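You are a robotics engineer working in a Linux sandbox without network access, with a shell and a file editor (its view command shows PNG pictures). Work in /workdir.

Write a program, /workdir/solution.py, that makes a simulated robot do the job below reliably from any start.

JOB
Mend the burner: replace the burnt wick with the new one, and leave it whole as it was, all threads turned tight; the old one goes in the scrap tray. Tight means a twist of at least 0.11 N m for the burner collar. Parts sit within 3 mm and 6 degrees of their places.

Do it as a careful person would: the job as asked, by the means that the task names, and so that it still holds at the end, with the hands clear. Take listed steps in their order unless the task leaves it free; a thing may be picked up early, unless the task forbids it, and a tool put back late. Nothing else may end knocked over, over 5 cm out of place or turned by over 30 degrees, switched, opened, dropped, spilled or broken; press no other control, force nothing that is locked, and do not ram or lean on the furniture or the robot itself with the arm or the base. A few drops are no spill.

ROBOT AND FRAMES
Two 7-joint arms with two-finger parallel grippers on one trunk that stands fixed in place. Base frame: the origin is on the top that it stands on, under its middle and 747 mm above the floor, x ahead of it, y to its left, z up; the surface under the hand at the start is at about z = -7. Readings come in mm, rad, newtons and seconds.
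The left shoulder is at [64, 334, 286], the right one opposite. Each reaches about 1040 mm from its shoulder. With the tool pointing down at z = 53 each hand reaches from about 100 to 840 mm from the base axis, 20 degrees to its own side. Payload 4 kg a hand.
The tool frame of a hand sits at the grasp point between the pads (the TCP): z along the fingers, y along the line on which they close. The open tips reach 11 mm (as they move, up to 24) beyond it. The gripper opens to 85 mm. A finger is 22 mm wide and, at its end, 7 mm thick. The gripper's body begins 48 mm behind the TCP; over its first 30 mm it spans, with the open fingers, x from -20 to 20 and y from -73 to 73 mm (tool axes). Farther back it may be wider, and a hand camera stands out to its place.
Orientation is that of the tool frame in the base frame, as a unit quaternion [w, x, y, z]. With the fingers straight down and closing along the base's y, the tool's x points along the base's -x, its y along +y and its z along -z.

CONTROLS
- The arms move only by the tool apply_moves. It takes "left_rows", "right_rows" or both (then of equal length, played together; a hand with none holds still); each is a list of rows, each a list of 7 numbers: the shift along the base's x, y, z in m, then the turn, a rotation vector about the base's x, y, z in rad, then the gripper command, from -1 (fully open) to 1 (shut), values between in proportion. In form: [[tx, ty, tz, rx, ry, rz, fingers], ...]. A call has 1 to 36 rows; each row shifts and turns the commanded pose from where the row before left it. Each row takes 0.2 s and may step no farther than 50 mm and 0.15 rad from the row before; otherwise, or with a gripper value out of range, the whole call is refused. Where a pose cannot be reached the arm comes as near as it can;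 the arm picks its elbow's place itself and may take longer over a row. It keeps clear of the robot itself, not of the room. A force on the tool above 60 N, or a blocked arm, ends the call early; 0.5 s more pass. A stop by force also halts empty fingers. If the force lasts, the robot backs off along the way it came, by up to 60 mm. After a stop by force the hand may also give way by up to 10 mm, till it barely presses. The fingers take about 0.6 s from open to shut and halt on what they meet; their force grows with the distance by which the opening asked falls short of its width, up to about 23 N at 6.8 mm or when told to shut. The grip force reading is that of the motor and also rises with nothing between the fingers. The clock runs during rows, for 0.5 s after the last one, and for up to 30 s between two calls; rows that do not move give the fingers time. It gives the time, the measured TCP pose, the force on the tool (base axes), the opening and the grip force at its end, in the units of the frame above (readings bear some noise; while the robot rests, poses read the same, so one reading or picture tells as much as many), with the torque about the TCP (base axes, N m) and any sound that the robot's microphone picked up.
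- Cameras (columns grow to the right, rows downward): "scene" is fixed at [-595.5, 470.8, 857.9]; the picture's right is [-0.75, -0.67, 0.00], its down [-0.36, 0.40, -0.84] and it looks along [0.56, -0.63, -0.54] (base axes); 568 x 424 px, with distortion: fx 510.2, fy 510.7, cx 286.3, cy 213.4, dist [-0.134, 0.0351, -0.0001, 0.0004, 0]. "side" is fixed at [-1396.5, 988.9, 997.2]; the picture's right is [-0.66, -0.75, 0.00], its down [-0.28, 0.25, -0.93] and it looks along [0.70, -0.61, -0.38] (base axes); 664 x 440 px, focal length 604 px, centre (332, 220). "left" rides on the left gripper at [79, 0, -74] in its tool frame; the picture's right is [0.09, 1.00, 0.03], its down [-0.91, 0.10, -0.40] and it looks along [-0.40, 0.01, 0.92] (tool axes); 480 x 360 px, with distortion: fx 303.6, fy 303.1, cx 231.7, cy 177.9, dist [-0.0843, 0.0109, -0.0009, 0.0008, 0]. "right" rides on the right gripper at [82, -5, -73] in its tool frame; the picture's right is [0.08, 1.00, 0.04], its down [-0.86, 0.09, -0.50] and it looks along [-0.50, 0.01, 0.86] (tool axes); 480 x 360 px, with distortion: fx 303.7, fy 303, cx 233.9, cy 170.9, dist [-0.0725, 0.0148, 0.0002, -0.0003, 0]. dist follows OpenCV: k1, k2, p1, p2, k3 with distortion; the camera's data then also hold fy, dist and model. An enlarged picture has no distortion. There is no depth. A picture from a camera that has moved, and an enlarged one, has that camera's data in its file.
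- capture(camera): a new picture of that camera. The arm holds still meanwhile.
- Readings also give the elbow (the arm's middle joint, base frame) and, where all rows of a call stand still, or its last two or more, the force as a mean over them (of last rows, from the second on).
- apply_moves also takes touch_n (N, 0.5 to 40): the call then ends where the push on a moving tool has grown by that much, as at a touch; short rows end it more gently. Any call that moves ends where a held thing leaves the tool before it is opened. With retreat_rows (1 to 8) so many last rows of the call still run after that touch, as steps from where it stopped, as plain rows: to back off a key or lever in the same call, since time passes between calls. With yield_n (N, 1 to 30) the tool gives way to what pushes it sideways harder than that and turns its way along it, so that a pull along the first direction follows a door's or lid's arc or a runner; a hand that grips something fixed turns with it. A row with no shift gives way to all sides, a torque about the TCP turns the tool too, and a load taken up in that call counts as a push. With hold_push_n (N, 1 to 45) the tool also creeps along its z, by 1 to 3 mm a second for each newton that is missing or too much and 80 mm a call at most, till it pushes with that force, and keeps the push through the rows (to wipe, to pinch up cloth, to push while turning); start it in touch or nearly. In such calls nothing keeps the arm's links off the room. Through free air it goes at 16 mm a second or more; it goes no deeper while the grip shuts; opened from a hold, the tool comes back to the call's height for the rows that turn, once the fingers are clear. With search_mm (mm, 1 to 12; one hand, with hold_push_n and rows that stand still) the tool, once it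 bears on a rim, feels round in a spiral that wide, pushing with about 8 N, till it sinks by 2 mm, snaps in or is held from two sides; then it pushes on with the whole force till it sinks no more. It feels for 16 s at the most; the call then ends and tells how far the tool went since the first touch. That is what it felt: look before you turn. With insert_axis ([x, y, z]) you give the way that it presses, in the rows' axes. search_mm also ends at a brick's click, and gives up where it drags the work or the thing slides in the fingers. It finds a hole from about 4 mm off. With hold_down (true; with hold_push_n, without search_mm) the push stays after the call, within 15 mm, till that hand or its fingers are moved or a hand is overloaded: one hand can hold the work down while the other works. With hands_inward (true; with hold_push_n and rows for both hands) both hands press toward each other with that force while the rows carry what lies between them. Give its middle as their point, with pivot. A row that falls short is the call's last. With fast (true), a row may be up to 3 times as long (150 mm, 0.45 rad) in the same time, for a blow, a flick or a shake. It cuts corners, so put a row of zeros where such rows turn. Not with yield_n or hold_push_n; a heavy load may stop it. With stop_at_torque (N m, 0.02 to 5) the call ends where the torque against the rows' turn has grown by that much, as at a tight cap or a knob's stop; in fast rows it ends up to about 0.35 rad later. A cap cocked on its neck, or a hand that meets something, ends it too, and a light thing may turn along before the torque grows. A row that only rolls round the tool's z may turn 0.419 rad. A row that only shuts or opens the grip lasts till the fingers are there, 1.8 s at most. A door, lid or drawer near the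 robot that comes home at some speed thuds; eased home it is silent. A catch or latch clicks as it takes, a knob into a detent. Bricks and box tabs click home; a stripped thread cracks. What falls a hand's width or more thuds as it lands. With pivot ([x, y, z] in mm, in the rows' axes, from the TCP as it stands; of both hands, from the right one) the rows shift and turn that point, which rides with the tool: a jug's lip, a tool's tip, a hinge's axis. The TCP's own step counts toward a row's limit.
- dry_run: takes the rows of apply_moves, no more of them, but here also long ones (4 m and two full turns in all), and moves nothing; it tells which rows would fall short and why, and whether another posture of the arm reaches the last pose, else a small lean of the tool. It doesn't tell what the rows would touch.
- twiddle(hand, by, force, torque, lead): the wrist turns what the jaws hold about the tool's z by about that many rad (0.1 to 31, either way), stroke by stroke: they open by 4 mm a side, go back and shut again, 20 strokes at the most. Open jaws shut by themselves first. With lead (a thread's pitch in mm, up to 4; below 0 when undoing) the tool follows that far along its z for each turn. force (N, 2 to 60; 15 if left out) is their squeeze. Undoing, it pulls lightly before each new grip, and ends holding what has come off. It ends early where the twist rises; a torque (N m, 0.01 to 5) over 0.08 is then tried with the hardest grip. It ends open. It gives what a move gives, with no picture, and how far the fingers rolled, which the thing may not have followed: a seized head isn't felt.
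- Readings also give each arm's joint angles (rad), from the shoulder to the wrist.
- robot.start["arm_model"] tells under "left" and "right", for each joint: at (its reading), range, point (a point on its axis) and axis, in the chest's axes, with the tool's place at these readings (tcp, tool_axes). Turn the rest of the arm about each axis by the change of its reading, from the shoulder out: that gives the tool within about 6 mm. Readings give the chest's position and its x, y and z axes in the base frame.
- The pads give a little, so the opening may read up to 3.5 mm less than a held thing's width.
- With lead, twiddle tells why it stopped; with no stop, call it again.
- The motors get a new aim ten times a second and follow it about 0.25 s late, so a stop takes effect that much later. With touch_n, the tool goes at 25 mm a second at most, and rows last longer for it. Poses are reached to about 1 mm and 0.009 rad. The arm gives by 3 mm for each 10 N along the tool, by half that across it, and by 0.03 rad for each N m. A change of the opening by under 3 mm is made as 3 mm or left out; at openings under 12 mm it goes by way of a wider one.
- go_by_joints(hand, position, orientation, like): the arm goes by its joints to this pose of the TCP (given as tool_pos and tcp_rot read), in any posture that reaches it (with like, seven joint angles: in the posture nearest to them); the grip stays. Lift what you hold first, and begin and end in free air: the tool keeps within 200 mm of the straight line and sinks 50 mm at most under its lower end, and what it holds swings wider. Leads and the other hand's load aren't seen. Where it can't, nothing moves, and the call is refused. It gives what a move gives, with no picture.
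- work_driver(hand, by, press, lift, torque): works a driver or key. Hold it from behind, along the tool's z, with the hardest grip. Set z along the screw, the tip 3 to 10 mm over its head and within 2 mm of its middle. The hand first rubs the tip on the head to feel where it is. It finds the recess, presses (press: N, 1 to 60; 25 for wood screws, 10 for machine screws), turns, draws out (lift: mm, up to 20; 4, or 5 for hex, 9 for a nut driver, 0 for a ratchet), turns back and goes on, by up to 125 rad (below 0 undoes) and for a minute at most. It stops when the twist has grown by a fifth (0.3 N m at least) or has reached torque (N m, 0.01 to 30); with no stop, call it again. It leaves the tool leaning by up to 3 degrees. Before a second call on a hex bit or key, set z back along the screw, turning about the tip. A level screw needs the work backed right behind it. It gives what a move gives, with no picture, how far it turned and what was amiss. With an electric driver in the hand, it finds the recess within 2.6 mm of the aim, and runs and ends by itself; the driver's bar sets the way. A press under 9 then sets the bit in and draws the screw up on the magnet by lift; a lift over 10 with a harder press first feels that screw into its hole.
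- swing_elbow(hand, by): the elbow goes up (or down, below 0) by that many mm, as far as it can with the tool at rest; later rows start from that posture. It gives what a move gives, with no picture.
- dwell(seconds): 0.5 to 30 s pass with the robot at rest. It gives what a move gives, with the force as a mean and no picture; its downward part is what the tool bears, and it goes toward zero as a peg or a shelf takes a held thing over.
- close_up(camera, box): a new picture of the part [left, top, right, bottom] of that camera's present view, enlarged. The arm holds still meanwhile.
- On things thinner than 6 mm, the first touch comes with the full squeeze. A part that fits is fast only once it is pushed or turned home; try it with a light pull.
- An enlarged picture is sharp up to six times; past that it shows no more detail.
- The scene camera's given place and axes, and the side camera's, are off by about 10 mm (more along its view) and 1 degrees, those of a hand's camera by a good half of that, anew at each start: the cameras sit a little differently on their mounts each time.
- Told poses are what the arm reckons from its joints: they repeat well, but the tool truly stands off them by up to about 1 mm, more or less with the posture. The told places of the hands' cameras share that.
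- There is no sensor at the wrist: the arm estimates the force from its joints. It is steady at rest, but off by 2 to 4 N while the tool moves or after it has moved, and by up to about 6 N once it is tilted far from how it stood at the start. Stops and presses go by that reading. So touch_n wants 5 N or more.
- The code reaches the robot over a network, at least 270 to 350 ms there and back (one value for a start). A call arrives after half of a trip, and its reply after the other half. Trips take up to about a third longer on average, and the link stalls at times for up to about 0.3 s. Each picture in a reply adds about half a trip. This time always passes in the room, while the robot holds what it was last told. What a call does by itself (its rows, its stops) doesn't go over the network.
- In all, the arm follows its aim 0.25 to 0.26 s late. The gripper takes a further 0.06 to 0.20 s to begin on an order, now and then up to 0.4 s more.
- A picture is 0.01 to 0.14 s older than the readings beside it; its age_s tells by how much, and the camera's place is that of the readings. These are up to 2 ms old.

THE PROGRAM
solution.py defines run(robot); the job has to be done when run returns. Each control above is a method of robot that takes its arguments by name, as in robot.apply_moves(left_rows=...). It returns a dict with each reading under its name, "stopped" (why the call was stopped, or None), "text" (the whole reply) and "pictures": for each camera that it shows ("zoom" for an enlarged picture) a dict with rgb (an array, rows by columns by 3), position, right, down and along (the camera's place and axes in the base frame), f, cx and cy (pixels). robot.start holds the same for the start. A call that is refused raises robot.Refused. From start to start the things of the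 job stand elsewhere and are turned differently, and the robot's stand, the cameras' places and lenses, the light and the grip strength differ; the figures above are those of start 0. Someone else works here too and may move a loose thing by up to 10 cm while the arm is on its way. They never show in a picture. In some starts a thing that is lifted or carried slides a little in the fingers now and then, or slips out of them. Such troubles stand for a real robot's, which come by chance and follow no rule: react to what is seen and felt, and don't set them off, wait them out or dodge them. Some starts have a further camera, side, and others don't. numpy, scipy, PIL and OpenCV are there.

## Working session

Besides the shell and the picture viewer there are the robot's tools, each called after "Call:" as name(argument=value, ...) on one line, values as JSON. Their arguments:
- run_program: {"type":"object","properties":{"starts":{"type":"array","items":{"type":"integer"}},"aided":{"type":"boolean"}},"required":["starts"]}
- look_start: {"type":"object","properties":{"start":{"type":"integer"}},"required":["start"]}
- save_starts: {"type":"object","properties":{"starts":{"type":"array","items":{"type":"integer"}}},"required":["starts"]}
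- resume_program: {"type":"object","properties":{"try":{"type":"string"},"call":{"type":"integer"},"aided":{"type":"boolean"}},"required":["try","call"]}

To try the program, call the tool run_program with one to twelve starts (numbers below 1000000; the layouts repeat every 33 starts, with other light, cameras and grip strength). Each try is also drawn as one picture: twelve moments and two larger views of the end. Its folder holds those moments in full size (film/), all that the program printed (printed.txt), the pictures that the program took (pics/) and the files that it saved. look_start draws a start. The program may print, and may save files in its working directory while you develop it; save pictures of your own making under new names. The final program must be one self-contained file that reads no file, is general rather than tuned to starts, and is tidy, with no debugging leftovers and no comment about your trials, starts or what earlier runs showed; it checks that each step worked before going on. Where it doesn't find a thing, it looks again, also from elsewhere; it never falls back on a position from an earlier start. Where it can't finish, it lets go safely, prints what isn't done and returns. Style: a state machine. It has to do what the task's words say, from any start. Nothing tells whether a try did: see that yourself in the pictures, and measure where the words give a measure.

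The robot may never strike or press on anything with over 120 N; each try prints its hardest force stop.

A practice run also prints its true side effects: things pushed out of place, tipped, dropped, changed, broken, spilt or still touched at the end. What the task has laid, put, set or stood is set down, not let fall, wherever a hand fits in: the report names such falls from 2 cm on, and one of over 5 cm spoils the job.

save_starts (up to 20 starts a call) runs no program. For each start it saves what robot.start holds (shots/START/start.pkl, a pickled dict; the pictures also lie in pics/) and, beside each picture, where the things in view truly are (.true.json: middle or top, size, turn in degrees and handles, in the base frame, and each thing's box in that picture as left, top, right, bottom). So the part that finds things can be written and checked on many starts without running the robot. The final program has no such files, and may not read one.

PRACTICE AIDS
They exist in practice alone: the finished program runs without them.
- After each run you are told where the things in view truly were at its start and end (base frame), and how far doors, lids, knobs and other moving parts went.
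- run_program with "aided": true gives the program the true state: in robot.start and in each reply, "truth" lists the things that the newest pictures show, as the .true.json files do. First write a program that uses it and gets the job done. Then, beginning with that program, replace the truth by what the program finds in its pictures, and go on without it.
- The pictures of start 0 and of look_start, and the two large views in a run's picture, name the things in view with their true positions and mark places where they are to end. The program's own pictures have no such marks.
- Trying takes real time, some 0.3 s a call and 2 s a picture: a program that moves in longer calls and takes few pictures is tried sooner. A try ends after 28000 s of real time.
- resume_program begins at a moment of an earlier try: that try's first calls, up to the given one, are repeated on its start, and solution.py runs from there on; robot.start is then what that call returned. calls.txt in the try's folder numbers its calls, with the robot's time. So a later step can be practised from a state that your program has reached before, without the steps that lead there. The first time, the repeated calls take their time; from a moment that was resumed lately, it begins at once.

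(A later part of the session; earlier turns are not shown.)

```bash
cd /workdir && cat dev/src/e_view.py dev/src/f_solid.py
```

```text
# ---------------------------------------------------------------- pictures

def backdrop(image, width):
    """The median of a logarithmic picture over windows of this width."""
    small = cv2.resize(image, None, fx=min(15 / width, 1), fy=min(15 / width, 1), interpolation=cv2.INTER_AREA)
    return cv2.resize(cv2.medianBlur(np.uint8(45 * small + 0.5), 15) / np.float32(45), image.shape[::-1])


class View:
    """An undistorted picture of a hand's camera."""

    def __init__(self, picture, arm):
        self.f, self.centre = picture["f"], np.array([picture["cx"], picture["cy"]])
        self.rgb = np.ascontiguousarray(picture["rgb"], np.uint8)
        self.size = np.array(self.rgb.shape[1::-1])
        if picture.get("dist") is not None:
            lens = self.matrix() * [[1, 1, 1], [1, picture["fy"] / self.f, 1], [1, 1, 1]]
            maps = cv2.initUndistortRectifyMap(lens, np.array(picture["dist"], float), None, self.matrix(),
                                               tuple(self.size.tolist()), cv2.CV_32FC1)
            self.rgb = cv2.remap(self.rgb, *maps, cv2.INTER_CUBIC, borderMode=cv2.BORDER_REPLICATE)
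        self.told_pos = np.array(picture["position"], float)
        self.told_axes = rot(rotvec(np.column_stack([picture["right"], picture["down"], picture["along"]])))
        self.tcp, self.tool, self.gap = arm.pos, arm.tool, arm.gap
        self.known = {}
        self.correct(arm.mount)

    def correct(self, mount):
        """Allow for how the camera truly sits: a shift and a turn in its own axes."""
        self.pos = self.told_pos + self.told_axes @ mount[:3]
        self.axes = self.told_axes @ rot(mount[3:])

    def matrix(self):
        return np.array([[self.f, 0, self.centre[0]], [0, self.f, self.centre[1]], [0, 0, 1.0]])

    def project(self, points):
        local = (points - self.pos) @ self.axes
        return self.f * local[..., :2] / np.maximum(local[..., 2:], 1.0) + self.centre

    def rays(self, pixels):
        flat = (pixels - self.centre) / self.f
        return flat @ self.axes[:, :2].T + self.axes[:, 2]

    def at_height(self, pixels, z):
        rays = self.rays(pixels)
        return self.pos + rays * ((z - self.pos[2]) / np.minimum(rays[..., 2], -0.05))[..., None]

    def covered(self, spheres):
        """The pixels that the spheres hide."""
        mask = np.zeros(self.rgb.shape[:2], np.uint8)
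        local = (spheres[:, :3] - self.pos) @ self.axes
        for pixel, place, radius in zip(self.project(spheres[:, :3]), local, spheres[:, 3]):
            if place[2] > 1.3 * radius and place[2] > 0.5 * norm(place):
                size = self.f * radius * norm(place) / place[2] ** 2
                cv2.circle(mask, tuple(np.round(pixel).astype(int).tolist()), int(size), 1, -1)
        return mask > 0

    def holds(self, points, border=3):
        pixels = self.project(points)
        return ((pixels >= border) & (pixels < self.size - 1 - border)).all(-1)

    def behind_hand(self, points, margin=1.5):
        """Which points the fingers and the gripper's body hide."""
        out, tip = self.gap / 2, tip_reach(self.gap)
        boxes = np.array([[[-11, out, tip - 40], [11, out + 7, tip]], [[-11, out, tip - 58], [11, out + 14, tip - 6]],
                          [[-18, out + 4, -70], [18, out + 30, tip - 42]], [[-20, -1, -110], [20, 66, -52]]])
        boxes = np.concatenate([boxes, np.sort(boxes * [1, -1, 1], axis=1)]) + [[-margin], [margin]]
        eye = (self.pos - self.tcp) @ self.tool
        way = (points - self.pos) @ self.tool + 1e-9
        ends = (boxes - eye) / way[..., None, None, :]
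        enter, leave = ends.min(-2).max(-1), ends.max(-2).min(-1)
        return ((enter < leave) & (enter < 1) & (leave > 0)).any(-1)

    def sees(self, points, solids=()):
        seen = self.holds(points) & ~self.behind_hand(points)
        for solid in solids:
            seen &= ~solid.hides(points, self.pos)
        return seen

    def fingers(self):
        """The pixels that the hand may hide."""
        coarse = np.stack(np.meshgrid(*(np.arange(2, n, 4) for n in self.size)), -1)
        mask = self.behind_hand(self.pos + 500 * self.rays(coarse), margin=4).astype(np.uint8)
        return cv2.resize(mask, tuple(self.size.tolist()), interpolation=cv2.INTER_NEAREST) > 0

    def sample(self, image, points):
        pixels = np.clip(self.project(points) + 0.5, 0, self.size - 1).astype(int)
        return image[pixels[..., 1], pixels[..., 0]]

    def tint(self, name, per_mm):
        """How much each pixel has of a colour, from 0 to 1. Light and dark are meant against what lies close by."""
        key = name, round(2 * np.log2(per_mm))
            r, g, b = np.log(cv2.GaussianBlur(self.rgb.astype(np.float32), (0, 0), 0.6) + 5).transpose(2, 0, 1)
            if name == "rust":
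                image = ramp(r - g, 0.3, 0.5) * ramp(g - b, 0.08, 0.25)
            elif name == "red":
                image = ramp(r - g - 0.8 * np.maximum(g - b, 0), -0.2, 0.8)
            elif name == "brass":
                image = ramp(g - b, 0.35, 0.6) * ramp(r - g, 0.7, 0.5)
            elif name == "light":
                image = ramp(b - backdrop(b, 45 * per_mm), 0.08, 0.35) * ramp(np.abs(r - b), 0.6, 0.4)
            elif name == "dark":
                image = ramp(backdrop(r, 45 * per_mm) - r, 0.1, 0.4)
            else:
                image = ramp(cv2.GaussianBlur(np.abs(b - backdrop(b, 45 * per_mm)), (0, 0), 3 * per_mm), 0.16, 0.04)
            image[[0, -1]] = image[:, [0, -1]] = 0
            self.known[key] = image

    def slopes(self, blur):
        """The slopes of brightness and two colour differences, and how steep a real edge is at least."""
        level = max(0, round(2 * np.log2(max(blur, 0.1) / 0.8)))
        if level not in self.known:
            tone = np.sqrt(self.rgb + np.float32(12)) @ np.float32([[.33, .9, .3], [.34, -.9, .3], [.33, 0, -.6]])
            gy, gx = np.gradient(cv2.GaussianBlur(tone, (0, 0), 0.8 * 2 ** (level / 2)), axis=(0, 1))
            grain = np.sqrt(np.percentile((gx ** 2 + gy ** 2)[::3, ::3].sum(2), 30))
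            self.known[level] = gx, gy, 2.5 * grain + 0.01 / 2 ** (level / 2)
        return self.known[level]

    def directions(self, blur):
        """For each pixel a complex number: its angle is twice the edge normal's, its size near 1 on a clear edge."""
        gx, gy, noise = self.slopes(blur / 2)
        both = np.dstack([(gx ** 2 - gy ** 2).sum(2), 2 * (gx * gy).sum(2)])
        both /= (gx ** 2 + gy ** 2).sum(2, keepdims=True) + 2 * noise ** 2
        field = cv2.GaussianBlur(both, (0, 0), blur) @ np.complex64([1, 1j])
        field[[0, -1]] = field[:, [0, -1]] = field[self.fingers()] = 0
        return field


def stereo_points(view, others):
    """Points on the edges in a view, matched in views from beside it by sweeping level planes."""
    def detail(rgb):
        grey = np.sqrt(rgb.astype(np.float32).mean(2) + 8)
        return cv2.GaussianBlur(grey, (0, 0), 0.8) - cv2.GaussianBlur(grey, (0, 0), 2.5)

    def window(image):
        return cv2.blur(image, (7, 7))

    mine, theirs = detail(view.rgb), [detail(other.rgb) for other in others]
    energy = window(mine * mine)
    baseline = max(norm(other.pos - view.pos) for other in others)
    inverse = np.arange(1e-6, 1 / max(view.pos[2] - 350, 130), 0.7 / (view.f * baseline))
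    to_ray = view.axes @ np.linalg.inv(view.matrix())
    match = np.zeros((len(inverse), *mine.shape), np.float32)
    for k, w in enumerate(inverse):
        for other, image in zip(others, theirs):
            homography = other.matrix() @ other.axes.T @ (np.eye(3) - w * np.outer(view.pos - other.pos, UP)) @ to_ray
            warped = cv2.warpPerspective(image, homography, mine.shape[::-1],
                                         flags=cv2.INTER_LINEAR | cv2.WARP_INVERSE_MAP)
            match[k] += window(mine * warped) / (energy + window(warped * warped) + 2e-4)
    slope = np.hypot(*np.gradient(mine))
    rows, cols = np.nonzero((match.max(0) > 0.85) & (slope > np.maximum(0.02, window(slope))) & ~view.fingers())
    scores = match[:, rows, cols]
    best = np.clip(scores.argmax(0), 1, len(inverse) - 2)
    before, peak, after = (scores[best + k, np.arange(len(best))] for k in (-1, 0, 1))
    rival = np.where(np.abs(np.arange(len(inverse))[:, None] - best) > 4, scores, 0).max(0)
    level = best + np.clip(0.5 * (after - before) / np.maximum(2 * peak - before - after, 1e-6), -0.5, 0.5)
    found = np.column_stack([cols, rows, level])[peak - rival > 0.15]
    found = found[cKDTree(found).query_ball_point(found, 6, return_length=True) >= 14]
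    return view.at_height(found[:, :2], view.pos[2] - 1 / np.interp(found[:, 2], np.arange(len(inverse)), inverse))


# ---------------------------------------------------------------- the burner's parts

# Each part is made of tubes (foot, top, radius, bore, chamfer), as they stand in a burner of nominal size.
WICK = {"rod": (11.8, 61.2, 3.5, 0, 0.8), "plug": (61.2, 70.0, 5.5, 0, 0.8), "flange": (70.0, 71.6, 11.3, 0, 0),
        "sleeve": (71.6, 90.7, 6.25, 0, 1.0), "tip": (90.7, 98.0, 3.5, 0, 1.0)}
TUBES = {
    "jar": {"body": (0.0, 54.0, 29.6, 0, 2.2), "step": (54.0, 59.6, 22.4, 0, 0), "neck": (59.6, 70.0, 12.0, 6.25, 0)},
    "old wick": WICK,
    "new wick": WICK,
    "collar": {"nut": (60.6, 75.0, 16.2, 6.75, 0)},
    "guard": {"wall": (54.0, 97.0, 24.45, 23.25, 0)},
    "cap": {"hood": (75.0, 103.2, 9.3, 0, 0), "knob": (103.2, 120.4, 6.65, 0, 2.0)},
}
TINTS = {"jar": {}, "old wick": {"rod": "dark", "tip": "dark"}, "new wick": {"rod": "light", "tip": "light"},
         "collar": {"nut": "brass"}, "guard": {"wall": "rust"}, "cap": {"hood": "brass", "knob": "dark"}}


class Solid:
    """Parts that share an axis, placed in the room. The origin is where the jar's foot is, or would be."""

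    def __init__(self, parts, origin, scale=1.0, frame=np.eye(3)):
        self.parts, self.origin, self.scale, self.frame = tuple(parts), np.array(origin, float), scale, frame
        self.tubes = {name: tube for part in parts for name, tube in TUBES[part].items()}
        self.foot = min(tube[0] for tube in self.tubes.values())
        self.top = max(tube[1] for tube in self.tubes.values())
        self.radius = scale * max(tube[2] for tube in self.tubes.values())
        self.axis = frame[:, 2]
        self.middle = self.at((self.foot + self.top) / 2)
        self.lowest = min(min(self.at(a)[2], self.at(b)[2]) - r * scale * norm(self.axis[:2])
                          for a, b, r, _, _ in self.tubes.values())
        self.upright = self.axis[2] > 0.7

    def at(self, height):
        return self.origin + self.axis * height * self.scale

    def place(self, local):
        return self.origin + self.scale * local @ self.frame.T

    def local(self, points):
        return (points - self.origin) @ self.frame / self.scale

    def made_of(self, *parts):
        return Solid(parts, self.origin, self.scale, self.frame)

    def without(self, name):
        return self.made_of(*(part for part in self.parts if part != name))

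    def moved(self, shift, turn=np.eye(3), about=None, growth=1.0):
        about = self.middle if about is None else about
        return Solid(self.parts, about + shift + growth * turn @ (self.origin - about),
                     self.scale * growth, turn @ self.frame)

    def changed(self, change):
        """The change is a shift, a turn and a growth, seven numbers in all."""
        return self.moved(change[:3], rot(change[3:6]), growth=1 + change[6])

    def spheres(self):
        return np.vstack([beads(self.at(min(a + r / 2, (a + b) / 2)), self.at(max(b - r / 2, (a + b) / 2)),
                                r * self.scale, int((b - a) / max(r, 8)) + 1) for a, b, r, _, _ in self.tubes.values()])

    def hides(self, points, eye):
        start = self.local(points)
        way = self.local(eye) - start
        way[:, 2] += 1e-9
        nearest = -(start * way)[:, :2].sum(1) / ((way[:, :2] ** 2).sum(1) + 1e-9)
        blocks = [(a + c, b - c, r, bore) for a, b, r, bore, c in self.tubes.values()]
        blocks += [(a, b, r - c, bore) for a, b, r, bore, c in self.tubes.values() if c]
        a, b, r, bore = np.array(blocks).T[..., None]
        ends = np.clip((np.array([a + 0.1, b - 0.1]) - start[:, 2]) / way[:, 2], 0, 1)
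        enter, leave = ends.min(0), ends.max(0)
        spans = np.array([enter, leave, np.clip(nearest, enter, leave)])
        off_axis = np.hypot(start[:, 0] + spans * way[:, 0], start[:, 1] + spans * way[:, 1])
        return ((leave > enter) & (off_axis[2] < r - 0.1) & (off_axis[:2].max(0) > bore + 0.1)).any(0)

    def outline(self, view, spacing):
        """Points (in the solid's frame) on the edges that face the view, and their normals in the picture."""
        eye = self.local(view.pos)
        points, tangents = [], []
        for a, b, r, bore, c in self.tubes.values():
            rings = [(r, a + c), (r, b - c)] + [(bore, a), (bore, b)] * (bore > 0) + [(r - c, b)] * (c > 0.8)
            for radius, z in rings:
                angle = np.linspace(0, 2 * np.pi, int(2 * np.pi * radius / spacing) + 1, endpoint=False) + z
                points.append(np.column_stack([radius * np.cos(angle), radius * np.sin(angle), z + 0 * angle]))
                tangents.append(np.column_stack([-np.sin(angle), np.cos(angle), 0 * angle]))
            if norm(eye[:2]) > r:
                count = int((b - a) / spacing * norm(unit(eye - UP * b)[:2]))
                for side in (-1, 1):
                    edge = r * heading(azimuth_of(eye) + side * np.arccos(r / norm(eye[:2])))
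                    points.append(edge + np.linspace(a + c, b - c, count + 2)[1:-1, None] * UP)
                    tangents.append(np.tile(UP, (count, 1)))
        points, tangents = np.vstack(points), np.vstack(tangents)
        seen = ~self.hides(self.place(points), view.pos)
        points, tangents = points[seen], tangents[seen]
        along = unit(view.project(self.place(points + 0.1 * tangents)) - view.project(self.place(points)))
        return points, along[:, ::-1] * [1, -1]

    def skin(self, view):
        """For each telling colour, points (in the solid's frame) that have it and face the view."""
        ring = np.array([heading(angle) for angle in np.arange(20) * np.pi / 10])
        patches = []
        for tube, tint in (pair for part in self.parts for pair in TINTS[part].items()):
            a, b, r, bore, _ = self.tubes[tube]
            levels = np.linspace(a, b, 9)[1:-1]
            faces = [(ring * r + UP * z, ring) for z in levels]
            if r - bore < 2:
                faces += [(ring * bore + UP * z, -ring) for z in levels]
            else:
                faces += [(ring * (r + bore) / 2 + UP * z, ring * 0 + UP * side) for z, side in ((a, -1), (b, 1))]
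            local, outward = np.concatenate(faces, axis=1)
            facing = (outward * unit(self.local(view.pos) - local)).sum(1) * ~self.hides(self.place(local), view.pos)
            if facing.max() > 0:
                patches.append((tint, local[facing > 0.7 * facing.max()]))
        if self.tubes == WICK and abs(self.axis[2]) < 0.5:
            patches.append(("plain", ring[:, [2, 1, 0]] * [0, 22, 58] + self.local(self.middle)))
        return patches


# ---------------------------------------------------------------- fitting parts to pictures

Matches = collections.namedtuple("Matches", "local normals pixels sure sought")


def freedom(shifts=(), turns=(), growth=0.0):
    """The changes that a fit may make, each about as large as it is expected to be."""
    rows = [[*v, 0, 0, 0, 0] for v in shifts] + [[0, 0, 0, *v, 0] for v in turns]
    return np.array(rows + [[0] * 6 + [growth]] * (growth > 0), float)


def match_edges(view, solid, reach, others=()):
    """For points on the solid's outline, the picture's likeliest edge within so many mm."""
    per_mm = view.f / norm(solid.middle - view.pos)
    span = max(reach * per_mm, 1.6)
    local, normals = solid.outline(view, max(0.7, 2 / per_mm))
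    seen = view.sees(solid.place(local), others)
    local, normals = local[seen], normals[seen]
    if not seen.any():
        return Matches(local, normals, normals, np.zeros(0), len(seen))
    pixels = view.project(solid.place(local))
    offsets = np.linspace(-1.25 * span, 1.25 * span, 21)
    places = (pixels[:, None] + normals[:, None] * offsets[:, None]).astype(np.float32)
    gx, gy, noise = view.slopes(span / 5)
    gx, gy = (cv2.remap(g, places, None, cv2.INTER_CUBIC) for g in (gx, gy))
    nx, ny = normals.T[:, :, None, None]
    edge = np.sqrt(np.maximum(((gx * nx + gy * ny) ** 2 - 2 * (gx * ny - gy * nx) ** 2).sum(2), 0))
    before, here, after = edge[:, :-2], edge[:, 1:-1], edge[:, 2:]
    sure = np.where((here > before) & (here >= after), here ** 2 / (here ** 2 + noise ** 2), 0)
    best = np.arange(len(local)), (sure * here ** 0.3 * np.exp(-(offsets[1:-1] / span) ** 2)).argmax(1)
    part = 0.5 * (after - before)[best] / np.maximum((2 * here - before - after)[best], 1e-9)
    found = offsets[1:-1][best[1]] + np.clip(part, -0.5, 0.5) * span / 8
    return Matches(local, normals / span, pixels + normals * found[:, None], sure[best], len(seen))


def misses(view, solid, matches):
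    """How far the matched edges lie from the outline, as a share of the reach."""
    return ((view.project(solid.place(matches.local)) - matches.pixels) * matches.normals).sum(1)


def settle(errors, x, weights, rounds=3):
    """Robust least squares; each unknown is expected to lie within about 1 of zero."""
    for _ in range(rounds):
        now = errors(x)
        slopes = np.array([(errors(x + 1e-3 * way) - now) / 1e-3 for way in np.eye(len(x))])
        trust = weights / (1 + (now / 0.45) ** 2) ** 2
        x = x - np.linalg.solve((slopes * trust) @ slopes.T + np.eye(len(x)), (slopes * trust) @ now + x)
    return x


def fit(solid, views, free, reaches=(3, 2, 1.2, 0.8, 0.6), others=(), in_view=0.3):
    """Bring the solid onto its edges in the views, and give the share of its outline that they bear out.

    That share counts for less if less of the outline is in view than expected.
    """
    x = np.zeros(len(free))
    for reach in reaches:
        matches = [match_edges(view, solid.changed(x @ free), reach, others) for view in views]
        sure = np.concatenate([m.sure for m in matches])
        if len(sure) < 10:
            return solid, 0.0

        def errors(trial):
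            moved = solid.changed(trial @ free)
            return np.concatenate([misses(view, moved, m) for view, m in zip(views, matches)])

        x = settle(errors, x, 2 * sure)
    count = max(len(sure), in_view * sum(m.sought for m in matches))
    return solid.changed(x @ free), sure @ np.exp(-(errors(x) / 0.7) ** 2) / count


def tinted(view, solid, others=()):
    """How well the view shows the solid's colours where they belong, from 0 to 1."""
    per_mm, marks = view.f / norm(solid.middle - view.pos), []
    for tint, local in solid.skin(view):
        points = solid.place(local)
        points = points[view.sees(points, others)]
        if len(points):
            marks.append(view.sample(view.tint(tint, per_mm), points).mean())
    return (np.mean(marks) + min(marks)) / 2 if marks else 0.5


def search(view, shapes, radius, keep, plane=LEVEL, others=()):
    """Slide the shapes along the plane, within the radius, and give the placings that suit the view best."""
    centre, wide = shapes[0].middle, radius > 50
    distance = norm(centre - view.pos)
    per_mm = view.f / distance
    step = max(1.6 / per_mm, min(radius / 15, 2.5))
    field, random = view.directions(0.6 * step * per_mm), np.random.default_rng(0)
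    line = np.arange(-(radius // step), radius // step + 1) * step
    shifts = np.stack(np.meshgrid(line, line), -1).reshape(-1, 2) @ plane
    shifts = shifts[(norm(shifts) <= radius) & view.holds(centre + shifts, -25 * per_mm)]
    tiles = np.round(shifts[:, :2] / (0.36 * distance)) @ [1, 1000]
    found = []
    for tile, shape in itertools.product(np.unique(tiles), shapes):
        tried = shifts[tiles == tile]
        there = shape.moved(tried.mean(0))
        local, normals = there.outline(view, step)
        order = random.permutation(np.flatnonzero(view.sees(there.place(local), others) | wide))
        if len(order) < 8:
            continue
        edges, wanted = shape.place(local[order]), (normals[order] @ [1, -1j]) ** 2
        skin = [(tint, shape.place(random.permutation(patch))) for tint, patch in there.skin(view)] if wide else []
        for count, share in ((2, 0.05), (8, 0.03), (40, 0)):
            score = (view.sample(field, edges[:4 * count] + tried[:, None]) * wanted[:4 * count]).real.mean(1)
            for tint, patch in skin:
                image = view.tint(tint, per_mm)
                score += (0.8 if tint == "plain" else 0.6 / len(skin)) * view.sample(image, patch[:count] + tried[:, None]).mean(1)
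            best = np.argsort(-score)[:int(share * (len(tried) + 1000)) + 12]
            score, tried = score[best], tried[best]
        found += zip(score, itertools.repeat(shape), tried)
    chosen = []
    for _, shape, shift in sorted(found, key=lambda entry: -entry[0]):
        rivals = [c for c in chosen if wide or shape.scale == c.scale and shape.axis @ c.axis > 0.7]
        if all(norm(shape.middle + shift - c.middle) > (40 if wide else 3) for c in rivals):
            chosen.append(shape.moved(shift))
            if len(chosen) == keep:
                break
    return chosen


def calibrate(views, solids, burner, doubt):
    """How the camera truly sits, and where the burner stands, from its outlines as fitted in single views.

    Also gives how many mm the outlines are then still off.
    """
    matches = [match_edges(view, solid, 0.7) for view, solid in zip(views, solids)]
    sure = [m.sure * np.exp(-(misses(view, solid, m) / 0.5) ** 2) for view, solid, m in zip(views, solids, matches)]
    weights = np.concatenate([12 * s / s.sum() for s in sure])
    free, spread = freedom(doubt * np.eye(3), growth=doubt / 200), np.array([4, 4, 12, 0.008, 0.008, 0.008])

    def errors(x):
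        moved = burner.changed(x[:4] @ free)
        for view in views:
            view.correct(x[4:] * spread)
        return np.concatenate([misses(view, moved, m) for view, m in zip(views, matches)])

    x = settle(lambda trial: errors(trial) / 100, np.zeros(10), weights * 100 ** 2, rounds=4)
    return x[4:] * spread, burner.changed(x[:4] @ free), 0.7 * np.sqrt(np.average(errors(x) ** 2, weights=weights))
```

```bash
cd /workdir && cat dev/src/g_bench.py
```

```text
# ---------------------------------------------------------------- finding things on the bench

WHOLE = ("jar", "old wick", "collar", "guard", "cap")
STATIONS = [(290, y) for y in (100, -130, -360, -590)]
MORE_STATIONS = [(250, 330), (0, 150), (0, -150), (20, -560), (200, -800), (500, -750), (520, -450), (500, -150),
                 (500, 200), (150, -200), (250, -450), (150, 560), (-220, -200), (-220, 200)]


class Tray(collections.namedtuple("Tray", "middle azimuth length width level")):
    """The scrap tray. In a picture, what is redder than its level is tray, and not table."""

    def depth(self, points):
        """How far inside the rim the points lie."""
        local = np.abs((points - self.middle) @ rot_z(self.azimuth))
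        return np.minimum(self.length / 2 - local[..., 0], self.width / 2 - local[..., 1])

    def spheres(self):
        corners = np.array([[1, 1, -1], [1, -1, -1], [-1, -1, -1], [-1, 1, -1]]) * [self.length / 2, self.width / 2, 4]
        corners = self.middle + corners @ rot_z(self.azimuth).T
        return np.vstack([beads(corners[k - 1], corners[k], 5, 16) for k in range(4)])


def trays_in(view, height):
    """The red rectangles of a tray's size in the view, taking their rim to be at this height."""
    red = view.tint("red", 1)
    for level in (0.55, 0.45, 0.65):
        mask = cv2.morphologyEx(np.uint8(red > level), cv2.MORPH_OPEN, np.ones((2, 2)))
        for contour in cv2.findContours(mask, cv2.RETR_EXTERNAL, cv2.CHAIN_APPROX_SIMPLE)[0]:
            rim = view.at_height(contour[:, 0], height)
            middle, sides, angle = cv2.minAreaRect(np.float32(rim[:, :2]))
            (short, long), middle = sorted(sides), np.r_[middle, height]
            area = cv2.contourArea(cv2.convexHull(np.float32(rim[:, :2])))
            if 85 < short < 145 and 110 < long < 200 and area > 0.85 * short * long:
                table = np.median(view.sample(red, rim + 15 * unit(rim - middle)))
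                yield Tray(middle, np.radians(angle + 90 * (sides[0] < sides[1])), long, short, table + 0.22)


def bare_places(view, grid, known):
    """The places of a 4 mm grid where the view shows bare table. Those that are known do lie on the table."""
    seen = view.sees(grid)
    known = known & seen
    if known.sum() < 200:
        return np.zeros((0, 3))
    colour = np.log(cv2.GaussianBlur(view.rgb + np.float32(5), (0, 0), 1.5))
    edges = view.sample(norm(np.hypot(*np.gradient(colour, axis=(0, 1)))), grid)
    odd = view.sample(colour, grid) - np.median(view.sample(colour, grid[known]), axis=0)
    bare = seen & (edges < 0.022 + np.median(edges[known])) & (norm(odd - 0.85 * odd.mean(2, keepdims=True)) < 0.16)
    patches, _ = ndimage.label(ndimage.distance_transform_edt(np.pad(bare, 1))[1:-1, 1:-1] > 9)
    return grid[(patches > 0) & np.isin(patches, patches[known])]


def lettering(view, jar):
    """For each degree round the jar, how much of the two lines of its label the view shows centred there."""
    ring = np.array([heading(angle) for angle in np.radians(np.arange(360))])
    wall = jar.origin + jar.scale * (29.7 * ring + np.arange(12, 41)[:, None, None] * UP)
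    grey = cv2.remap(np.log(view.rgb[..., 1] + np.float32(5)), np.float32(view.project(wall)), None, cv2.INTER_LINEAR)
    strokes = np.abs(ndimage.gaussian_filter(grey, (1, 1.2), (0, 2), mode=("nearest", "wrap")))
    strokes = ndimage.uniform_filter1d(strokes, 9, mode="wrap")
    text = np.minimum(strokes[6:12].mean(0), strokes[17:23].mean(0)) - 1.5 * strokes[[0, 1, -2, -1]].mean(0)
    seen = ramp((unit((view.pos - wall[0]) * [1, 1, 0]) * ring).sum(1), 0.25, 0.55) * view.sees(wall[[6, 22]]).all(0)
    return ndimage.uniform_filter1d(seen * (2 * ramp(text, 0, 0.008) - 1), 70, mode="wrap")


class Bench:
    """What is known of the things on the table, and the ways to find them.

    The burner, with whatever parts are on it, is the thing named "jar". A part off it goes by its own name.
    """

    def __init__(self, robot):
        self.room = Room()
        self.arms = [Arm(robot, name, self.room) for name in ("left", "right")]
        self.feet = [np.zeros(3)] + [arm.chain.foot for arm in self.arms]
        self.top = Area(np.array([[*foot, 55] for foot in self.feet]))
        self.scale = 1.0
        self.things = {}
        self.tray = None
        self.label = 0.0
        self.bare = np.zeros((0, 3))

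    @property
    def arm(self):
        """The arm at work; the other one stands parked."""
        return self.arms[0]

    @property
    def burner(self):
        return self.things["jar"]

    def use(self, arm):
        if arm is not self.arm:
            self.arm.park()
            self.arms.reverse()

    def note(self, solid):
        name, points = solid.parts[0], self.room.points
        self.things[name], self.room.solids[name] = solid, solid.spheres()
        self.room.set_points(points[room_between(dots(points), solid.spheres()) > (16 if self.arm.calibrated else 40)])

    def note_tray(self, tray):
        self.tray, self.room.solids["tray"], points = tray, tray.spheres(), self.room.points
        self.room.set_points(points[(tray.depth(points) < -15) | (points[:, 2] > tray.middle[2] + 45)])

    def forget(self, name):
        self.things.pop(name, None)
        self.room.solids.pop(name, None)

    def resting(self, parts, point, azimuth=0.0, lying=False):
        """The parts as they stand or lie on the table or in the tray, with their middle over the point."""
        tilt = lying * (np.pi / 2 - 0.134 * (TUBES[parts[0]] is WICK))
        solid = Solid(parts, point, self.scale, rot_z(azimuth) @ rot_y(-tilt))
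        floor = self.room.table + (3 if self.tray and self.tray.depth(point) > 0 else 0)
        return solid.moved(np.r_[(point - solid.middle)[:2], floor - solid.lowest])

    def ways_to_rest(self, parts, point):
        count = {"jar": 0, "cap": 24, "guard": 15, "collar": 15}.get(parts[0], 36)
        lying = [self.resting(parts, point, 2 * np.pi * k / count, lying=True) for k in range(count)]
        return lying + [self.resting(parts, point)] * (TUBES[parts[0]] is not WICK)

    # ---- looking from above

    def scan(self, point, distances, azimuths=AZIMUTHS[::2]):
        """Take three pictures side by side from above the point, and learn from them what stands there."""
        options = list(itertools.product(distances, azimuths, (0, 0.2, -0.2, 0.45, -0.45)))
        costs = [abs(distance - distances[0]) / 60 + 6 * abs(lean) for distance, _, lean in options]
        for arm in self.arms:
            poses = [(d / 15, *arm.viewing(point, d, azimuth, arm.plumb + lean)) for d, azimuth, lean in options]
            routes = [[(pos + step * way, tool) for way in (LEVEL[0], 0, LEVEL[1])] for step, pos, tool in poses]
            choice = arm.choose(routes, costs, arm.shape())
            if choice or len(arm.load):
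                break
        if not choice:
            raise OutOfReach("there is no way to look at [%.0f, %.0f]" % tuple(point[:2]))
        route, distance, views = routes[choice[0]], options[choice[0]][0], []
        self.use(arm)
        arm.travel(choice[1], route[0])
        for pose in route:
            arm.move(*pose)
            views.append(arm.look())
        self.take_in(views[1], stereo_points(views[1], views[::2]), point, distance)
        if arm.calibrated:
            self.note_tray(self.tray)
            self.note_bare_table(views[1], point)
        return views[1]

    def take_in(self, view, points, centre, distance):
        room, exact = self.room, self.arm.calibrated
        points = points[(points[:, 2] > -40) & (points[:, 2] < 340)]
        points = points[np.unique(np.round(points / 5), axis=0, return_index=True)[1]]
        room.indoors.widen(dots(points - 30 * unit(points - centre)))
        points = points[points[:, 2] > room.table + (8 + 0.02 * distance if exact else 40)]
        points = points[room_between(dots(points), np.vstack([MAST, *room.solids.values()])) > (16 if exact else 25)]
        outdated = (norm(room.points - centre) < 0.4 * distance) & view.sees(room.points) & exact
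        room.set_points(np.vstack([room.points[~outdated], points]))
        seen = view.sees(room.cells + UP * np.minimum(room.unseen, distance / 3)[..., None])
        seen |= apart(room.cells, centre) < 0.25 * distance
        room.unseen[seen] = np.minimum(room.unseen[seen], 0 if exact else 45)

    def note_bare_table(self, view, centre):
        line = np.arange(-300, 301, 4.0)
        grid = np.r_[centre[:2] // 4 * 4, self.room.table] + np.stack(np.meshgrid(line, line, [0.0]), -1)[:, :, 0]
        known = (self.top.depth(grid) > 0) | (cKDTree(self.bare).query(grid, distance_upper_bound=3)[0] < 3)
        for foot in self.feet:
            known &= apart(grid, foot) > 90
        found = bare_places(view, grid, known & (self.tray.depth(grid) < -10))
        self.bare = np.unique(np.vstack([self.bare, found]), axis=0)

    # ---- telling a thing in a picture

    def sight(self, view, shapes, radius, keep=5):
        """The best placings of the shapes in the view, each with a rating from 0 to 1."""
        others = [thing for name, thing in self.things.items()
                  if name != shapes[0].parts[0] and apart(thing.middle, shapes[0].middle) < radius + 120]
        found = []
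        for shape in search(view, shapes, radius, keep):
            free = freedom(10 * LEVEL, [] if shape.upright else [0.2 * UP], 0 if self.arm.calibrated else 0.06)
            solid, support = fit(shape, [view], free, others=others, in_view=0.8)
            if all(apart(solid.middle, other.middle) > 15 or abs(solid.lowest - other.lowest) > 8 for other in others):
                found.append((support * (1 - (0.5 if radius > 50 else 0.25) * (1 - tinted(view, solid, others))), solid))
        return sorted(found, key=lambda entry: -entry[0])

    def examine(self, guess, radius):
        """Look closely, from where the hand is, for a thing within the radius of a guess. Gives it and the view."""
        if guess.upright:
            shapes = [guess]
        else:
            shapes = [guess.moved(0, rot_z(end + turn)) for end in (0, np.pi) for turn in np.linspace(-0.2, 0.2, 5)]
        if not self.arm.calibrated:
            shapes = [shape.moved(0, growth=size / shape.scale) for size in np.arange(0.8, 1.2, 0.04) for shape in shapes]
        view = self.arm.look_closely(guess, 3 + radius / 2)
        rating, solid = (self.sight(view, shapes, radius) + [(0, None)])[0]
        trace("examine", view, solid or guess, rating)
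        return solid if rating > 0.3 else None, view

    def spot(self, view, parts, centre, radius):
        """Search a wide view for a thing; what looks like it is then examined. True if it was found."""
        for rating, guess in self.sight(view, self.ways_to_rest(parts, centre), radius)[:3]:
            solid = rating > 0.18 and self.examine(guess, 25)[0]
            if solid:
                lying = not solid.upright
                self.note(self.resting(parts, solid.middle, lying * azimuth_of(-solid.axis), lying))
                return True
        return False

    def follow(self, name, radius=10):
        """Make sure, from where the hand is, that a thing is still about where it was, and note just where."""
        solid, view = self.examine(self.things[name], radius)
        if solid is None:
            raise Setback("the %s is not where it was" % name)
        self.note(solid)
        return view

    def on_burner(self, name, view):
        """The part as it sits or hangs on the burner in this view, or None if it is not there."""
        rest, seated = [self.burner.without(name)], self.burner.made_of(name)
        leans = [np.eye(3)] + [rot(lean * heading(a)) for lean in (0.12, 0.26, 0.42) for a in AZIMUTHS[::3]]
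        shapes = [seated.moved(height * UP, lean) for height in (0, 4, 9, 16, 24, 34) for lean in leans]
        free = freedom(2 * np.eye(3), 0.04 * LEVEL)
        solid, support = fit(seated, [view], free, (1.2, 0.8, 0.6), rest)
        for shape in [seated.moved(3 * UP)] + search(view, shapes, 12, 6, others=rest):
            rival = fit(shape, [view], free, others=rest)
            if rival[1] > support + 0.08:
                solid, support = rival
        trace("on", view, solid, support, solid.middle - seated.middle, angle_between(solid.axis, UP), seated)
        return solid if support > 0.5 else None

    def find_label(self):
        """The azimuth of the jar's label, which tells how the jar is turned; None if it can't be made out."""
        arm, options = self.arm, list(itertools.product(AZIMUTHS, (230, 300, 370), (-0.2, -0.45)))
        routes = [[arm.viewing(self.burner.at(35) + 20 * heading(a), far, a, pitch)] for a, far, pitch in options]
        for wish in self.label + np.array([0, -1, 1, -2, 2]) * 0.4 * np.pi:
            arm.begin(routes, [5 * abs(wrap(a - wish)) + far / 70 - pitch for a, far, pitch in options])
            score = lettering(self.follow("jar"), self.burner)
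            trace("label", score)
            if score.max() > 0.3:
                self.label = np.radians(score.argmax())
                return self.label
        return None

    # ---- searching

    def views_round(self, centre):
        """Views from above, first of this place and then of ever farther ones."""
        stations = sorted((np.r_[station, 0] for station in STATIONS + MORE_STATIONS), key=lambda s: apart(s, centre))
        places = [(centre, 330), (centre, 480)] + [(centre + 130 * heading(a), 400) for a in AZIMUTHS[::6]]
        for place, distance in places + [(station, 500) for station in stations]:
            place = np.r_[place[:2], self.room.table]
            try:
                yield place, self.scan(place, (distance, distance + 70, distance + 140, distance - 50))
            except OutOfReach:
                continue

    def locate(self, name, *other_makes):
        """Find a thing again, wherever it has got to. It may by now be made of other parts."""
        old = self.things[name]
        for place, view in self.views_round(old.middle):
            if any(self.spot(view, parts, place, norm(view.pos - place)) for parts in (old.parts, *other_makes)):
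                if apart(self.things[name].middle, place) > 60:
                    next(self.views_round(self.things[name].middle))
                    self.follow(name, 25)
                return
        raise Setback("the %s is nowhere to be seen" % name)

    def locate_tray(self):
        for place, view in self.views_round(self.tray.middle):
            for tray in trays_in(view, self.room.table + 25):
                self.note_tray(tray)
                if apart(self.tray.middle, place) > 60:
                    next(self.views_round(self.tray.middle))
                return
        raise Setback("the scrap tray is nowhere to be seen")

    def survey(self):
        """Look the bench over till the burner, the new wick and the tray are known."""
        for station in STATIONS + MORE_STATIONS:
            missing = [parts for parts in (WHOLE, ("new wick",)) if parts[0] not in self.things]
            if station not in STATIONS and not missing and self.tray:
                break
            place = np.r_[station, self.room.table]
            try:
                view = self.scan(place, (600, 540, 480), AZIMUTHS[6::12] if station in STATIONS else AZIMUTHS[::2])
            except OutOfReach:
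                continue
            for parts in missing:
                self.spot(view, parts, place, 650)
            self.tray = self.tray or next(trays_in(view, self.room.table + 25), None)
        else:
            raise Setback("the burner, the new wick and the tray were not all found")
        self.top.widen(np.array([[*self.burner.origin, 40], [*self.things["new wick"].middle, 20], [*self.tray.middle, 55]]))

    def calibrate(self):
        """Learn how this arm's camera sits, and the burner's true place and size, from views all round it."""
        arm, views, solids = self.arm, [], []
        first = not self.arms[1].calibrated
        towards = azimuth_of(self.burner.origin - arm.chain.foot)
        options = list(itertools.product(AZIMUTHS, (0, 50, 110), (0, 0.4, -0.4, 0.8, -0.8)))
        for height, aside, pitch, wish in [(190, 0, 0, -2.1), (190, 0, 0, 0), (190, 0, 0, 2.1), (95, 0, 0, 2.1),
                                           (95, 0, 0, 0), (95, 0, 0, -2.1), (140, 70, 0, -1), (140, -70, 0, -1),
                                           (140, 0, 0.4, 1)]:
            routes, costs = [], []
            for azimuth, farther, lean in options:
                tool = tool_down(azimuth, pitch + lean)
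                routes.append([(self.burner.at(55) + tool @ [0, aside, -height - farther], tool)])
                costs.append(3 * abs(wrap(azimuth - towards - wish)) + farther / 25 + 6 * abs(lean))
            arm.begin(routes, costs)
            solid, view = self.examine(self.burner, 42)
            if solid:
                views.append(view)
                solids.append(solid)
                if first:
                    self.note(self.resting(WHOLE, np.mean([s.middle for s in solids], axis=0)))
            elif not views:
                break
        if len(views) < 7:
            raise Setback("the burner was not seen well enough to measure it")
        mount, burner, error = calibrate(views, solids, self.burner, 20 if first else 1.5)
        trace("calibrate", mount, burner, error)
        if error > 0.7:
            raise Setback("the views of the burner disagree")
        arm.mount, arm.calibrated = mount, True
        if first:
            self.room.table, self.scale = burner.origin[2], burner.scale
            self.note(burner)

    def look_about(self):
        """Look at what is still unseen near the things of the job, so that the hands may pass there."""
        room, places = self.room, [self.tray.middle] + [thing.middle for thing in self.things.values()]
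        distance = np.min([apart(room.cells, place) for place in places], axis=0)
        wanted = distance < 290
        while (wanted := wanted & (room.unseen > 100)).sum() > 3:
            nearest = room.cells[wanted][distance[wanted].argmin()]
            patch = wanted & (apart(room.cells, nearest) < 160)
            wanted &= ~patch
            try:
                self.scan(room.cells[patch].mean(0), (560, 500, 620))
            except OutOfReach:
                continue

    def look_for_room(self):
        self.scan(self.burner.origin, (480, 420, 540))

    def free_spots(self, arms, radius):
        """Bare places near the burner that these arms reach, with room for a part. The best come first, with costs."""
        places = self.bare[(self.tray.depth(self.bare) < 0) & (self.room.unseen_height(self.bare) == 0)]
        taken = [MAST, *(solid for name, solid in self.room.solids.items() if name != self.arm.name)]
        taken += [beads(thing.at(0), thing.at(170), 15, 8) for name, thing in self.things.items()
                  if not thing.upright and name != "old wick"]
        taken = np.vstack(taken)
        room = room_between(dots(places) * [1, 1, 0, 1], taken[taken[:, 2] < 330] * [1, 1, 0, 1])
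        for lowest, more in ((0, 15), (80, -30)):
            points = self.room.points[self.room.points[:, 2] > lowest]
            room = np.minimum(room, cKDTree(points[:, :2]).query(places[:, :2])[0] + more)
        costs = np.abs(apart(places, self.burner.origin) - 100) / 60 + 6 * ramp(room - radius, 40, 5)
        costs += 1.5 * ramp(self.top.depth(places), 20, -130)
        for arm in arms:
            costs += 6 * ramp(np.abs(apart(places, arm.chain.foot) - 470), 170, 240)
        spots = []
        for k in np.argsort(costs):
            if len(spots) == 14 or costs[k] > 6:
                break
            if all(apart(places[k], place) > 25 for place, _ in spots):
                spots.append((places[k], costs[k]))
        return spots
```

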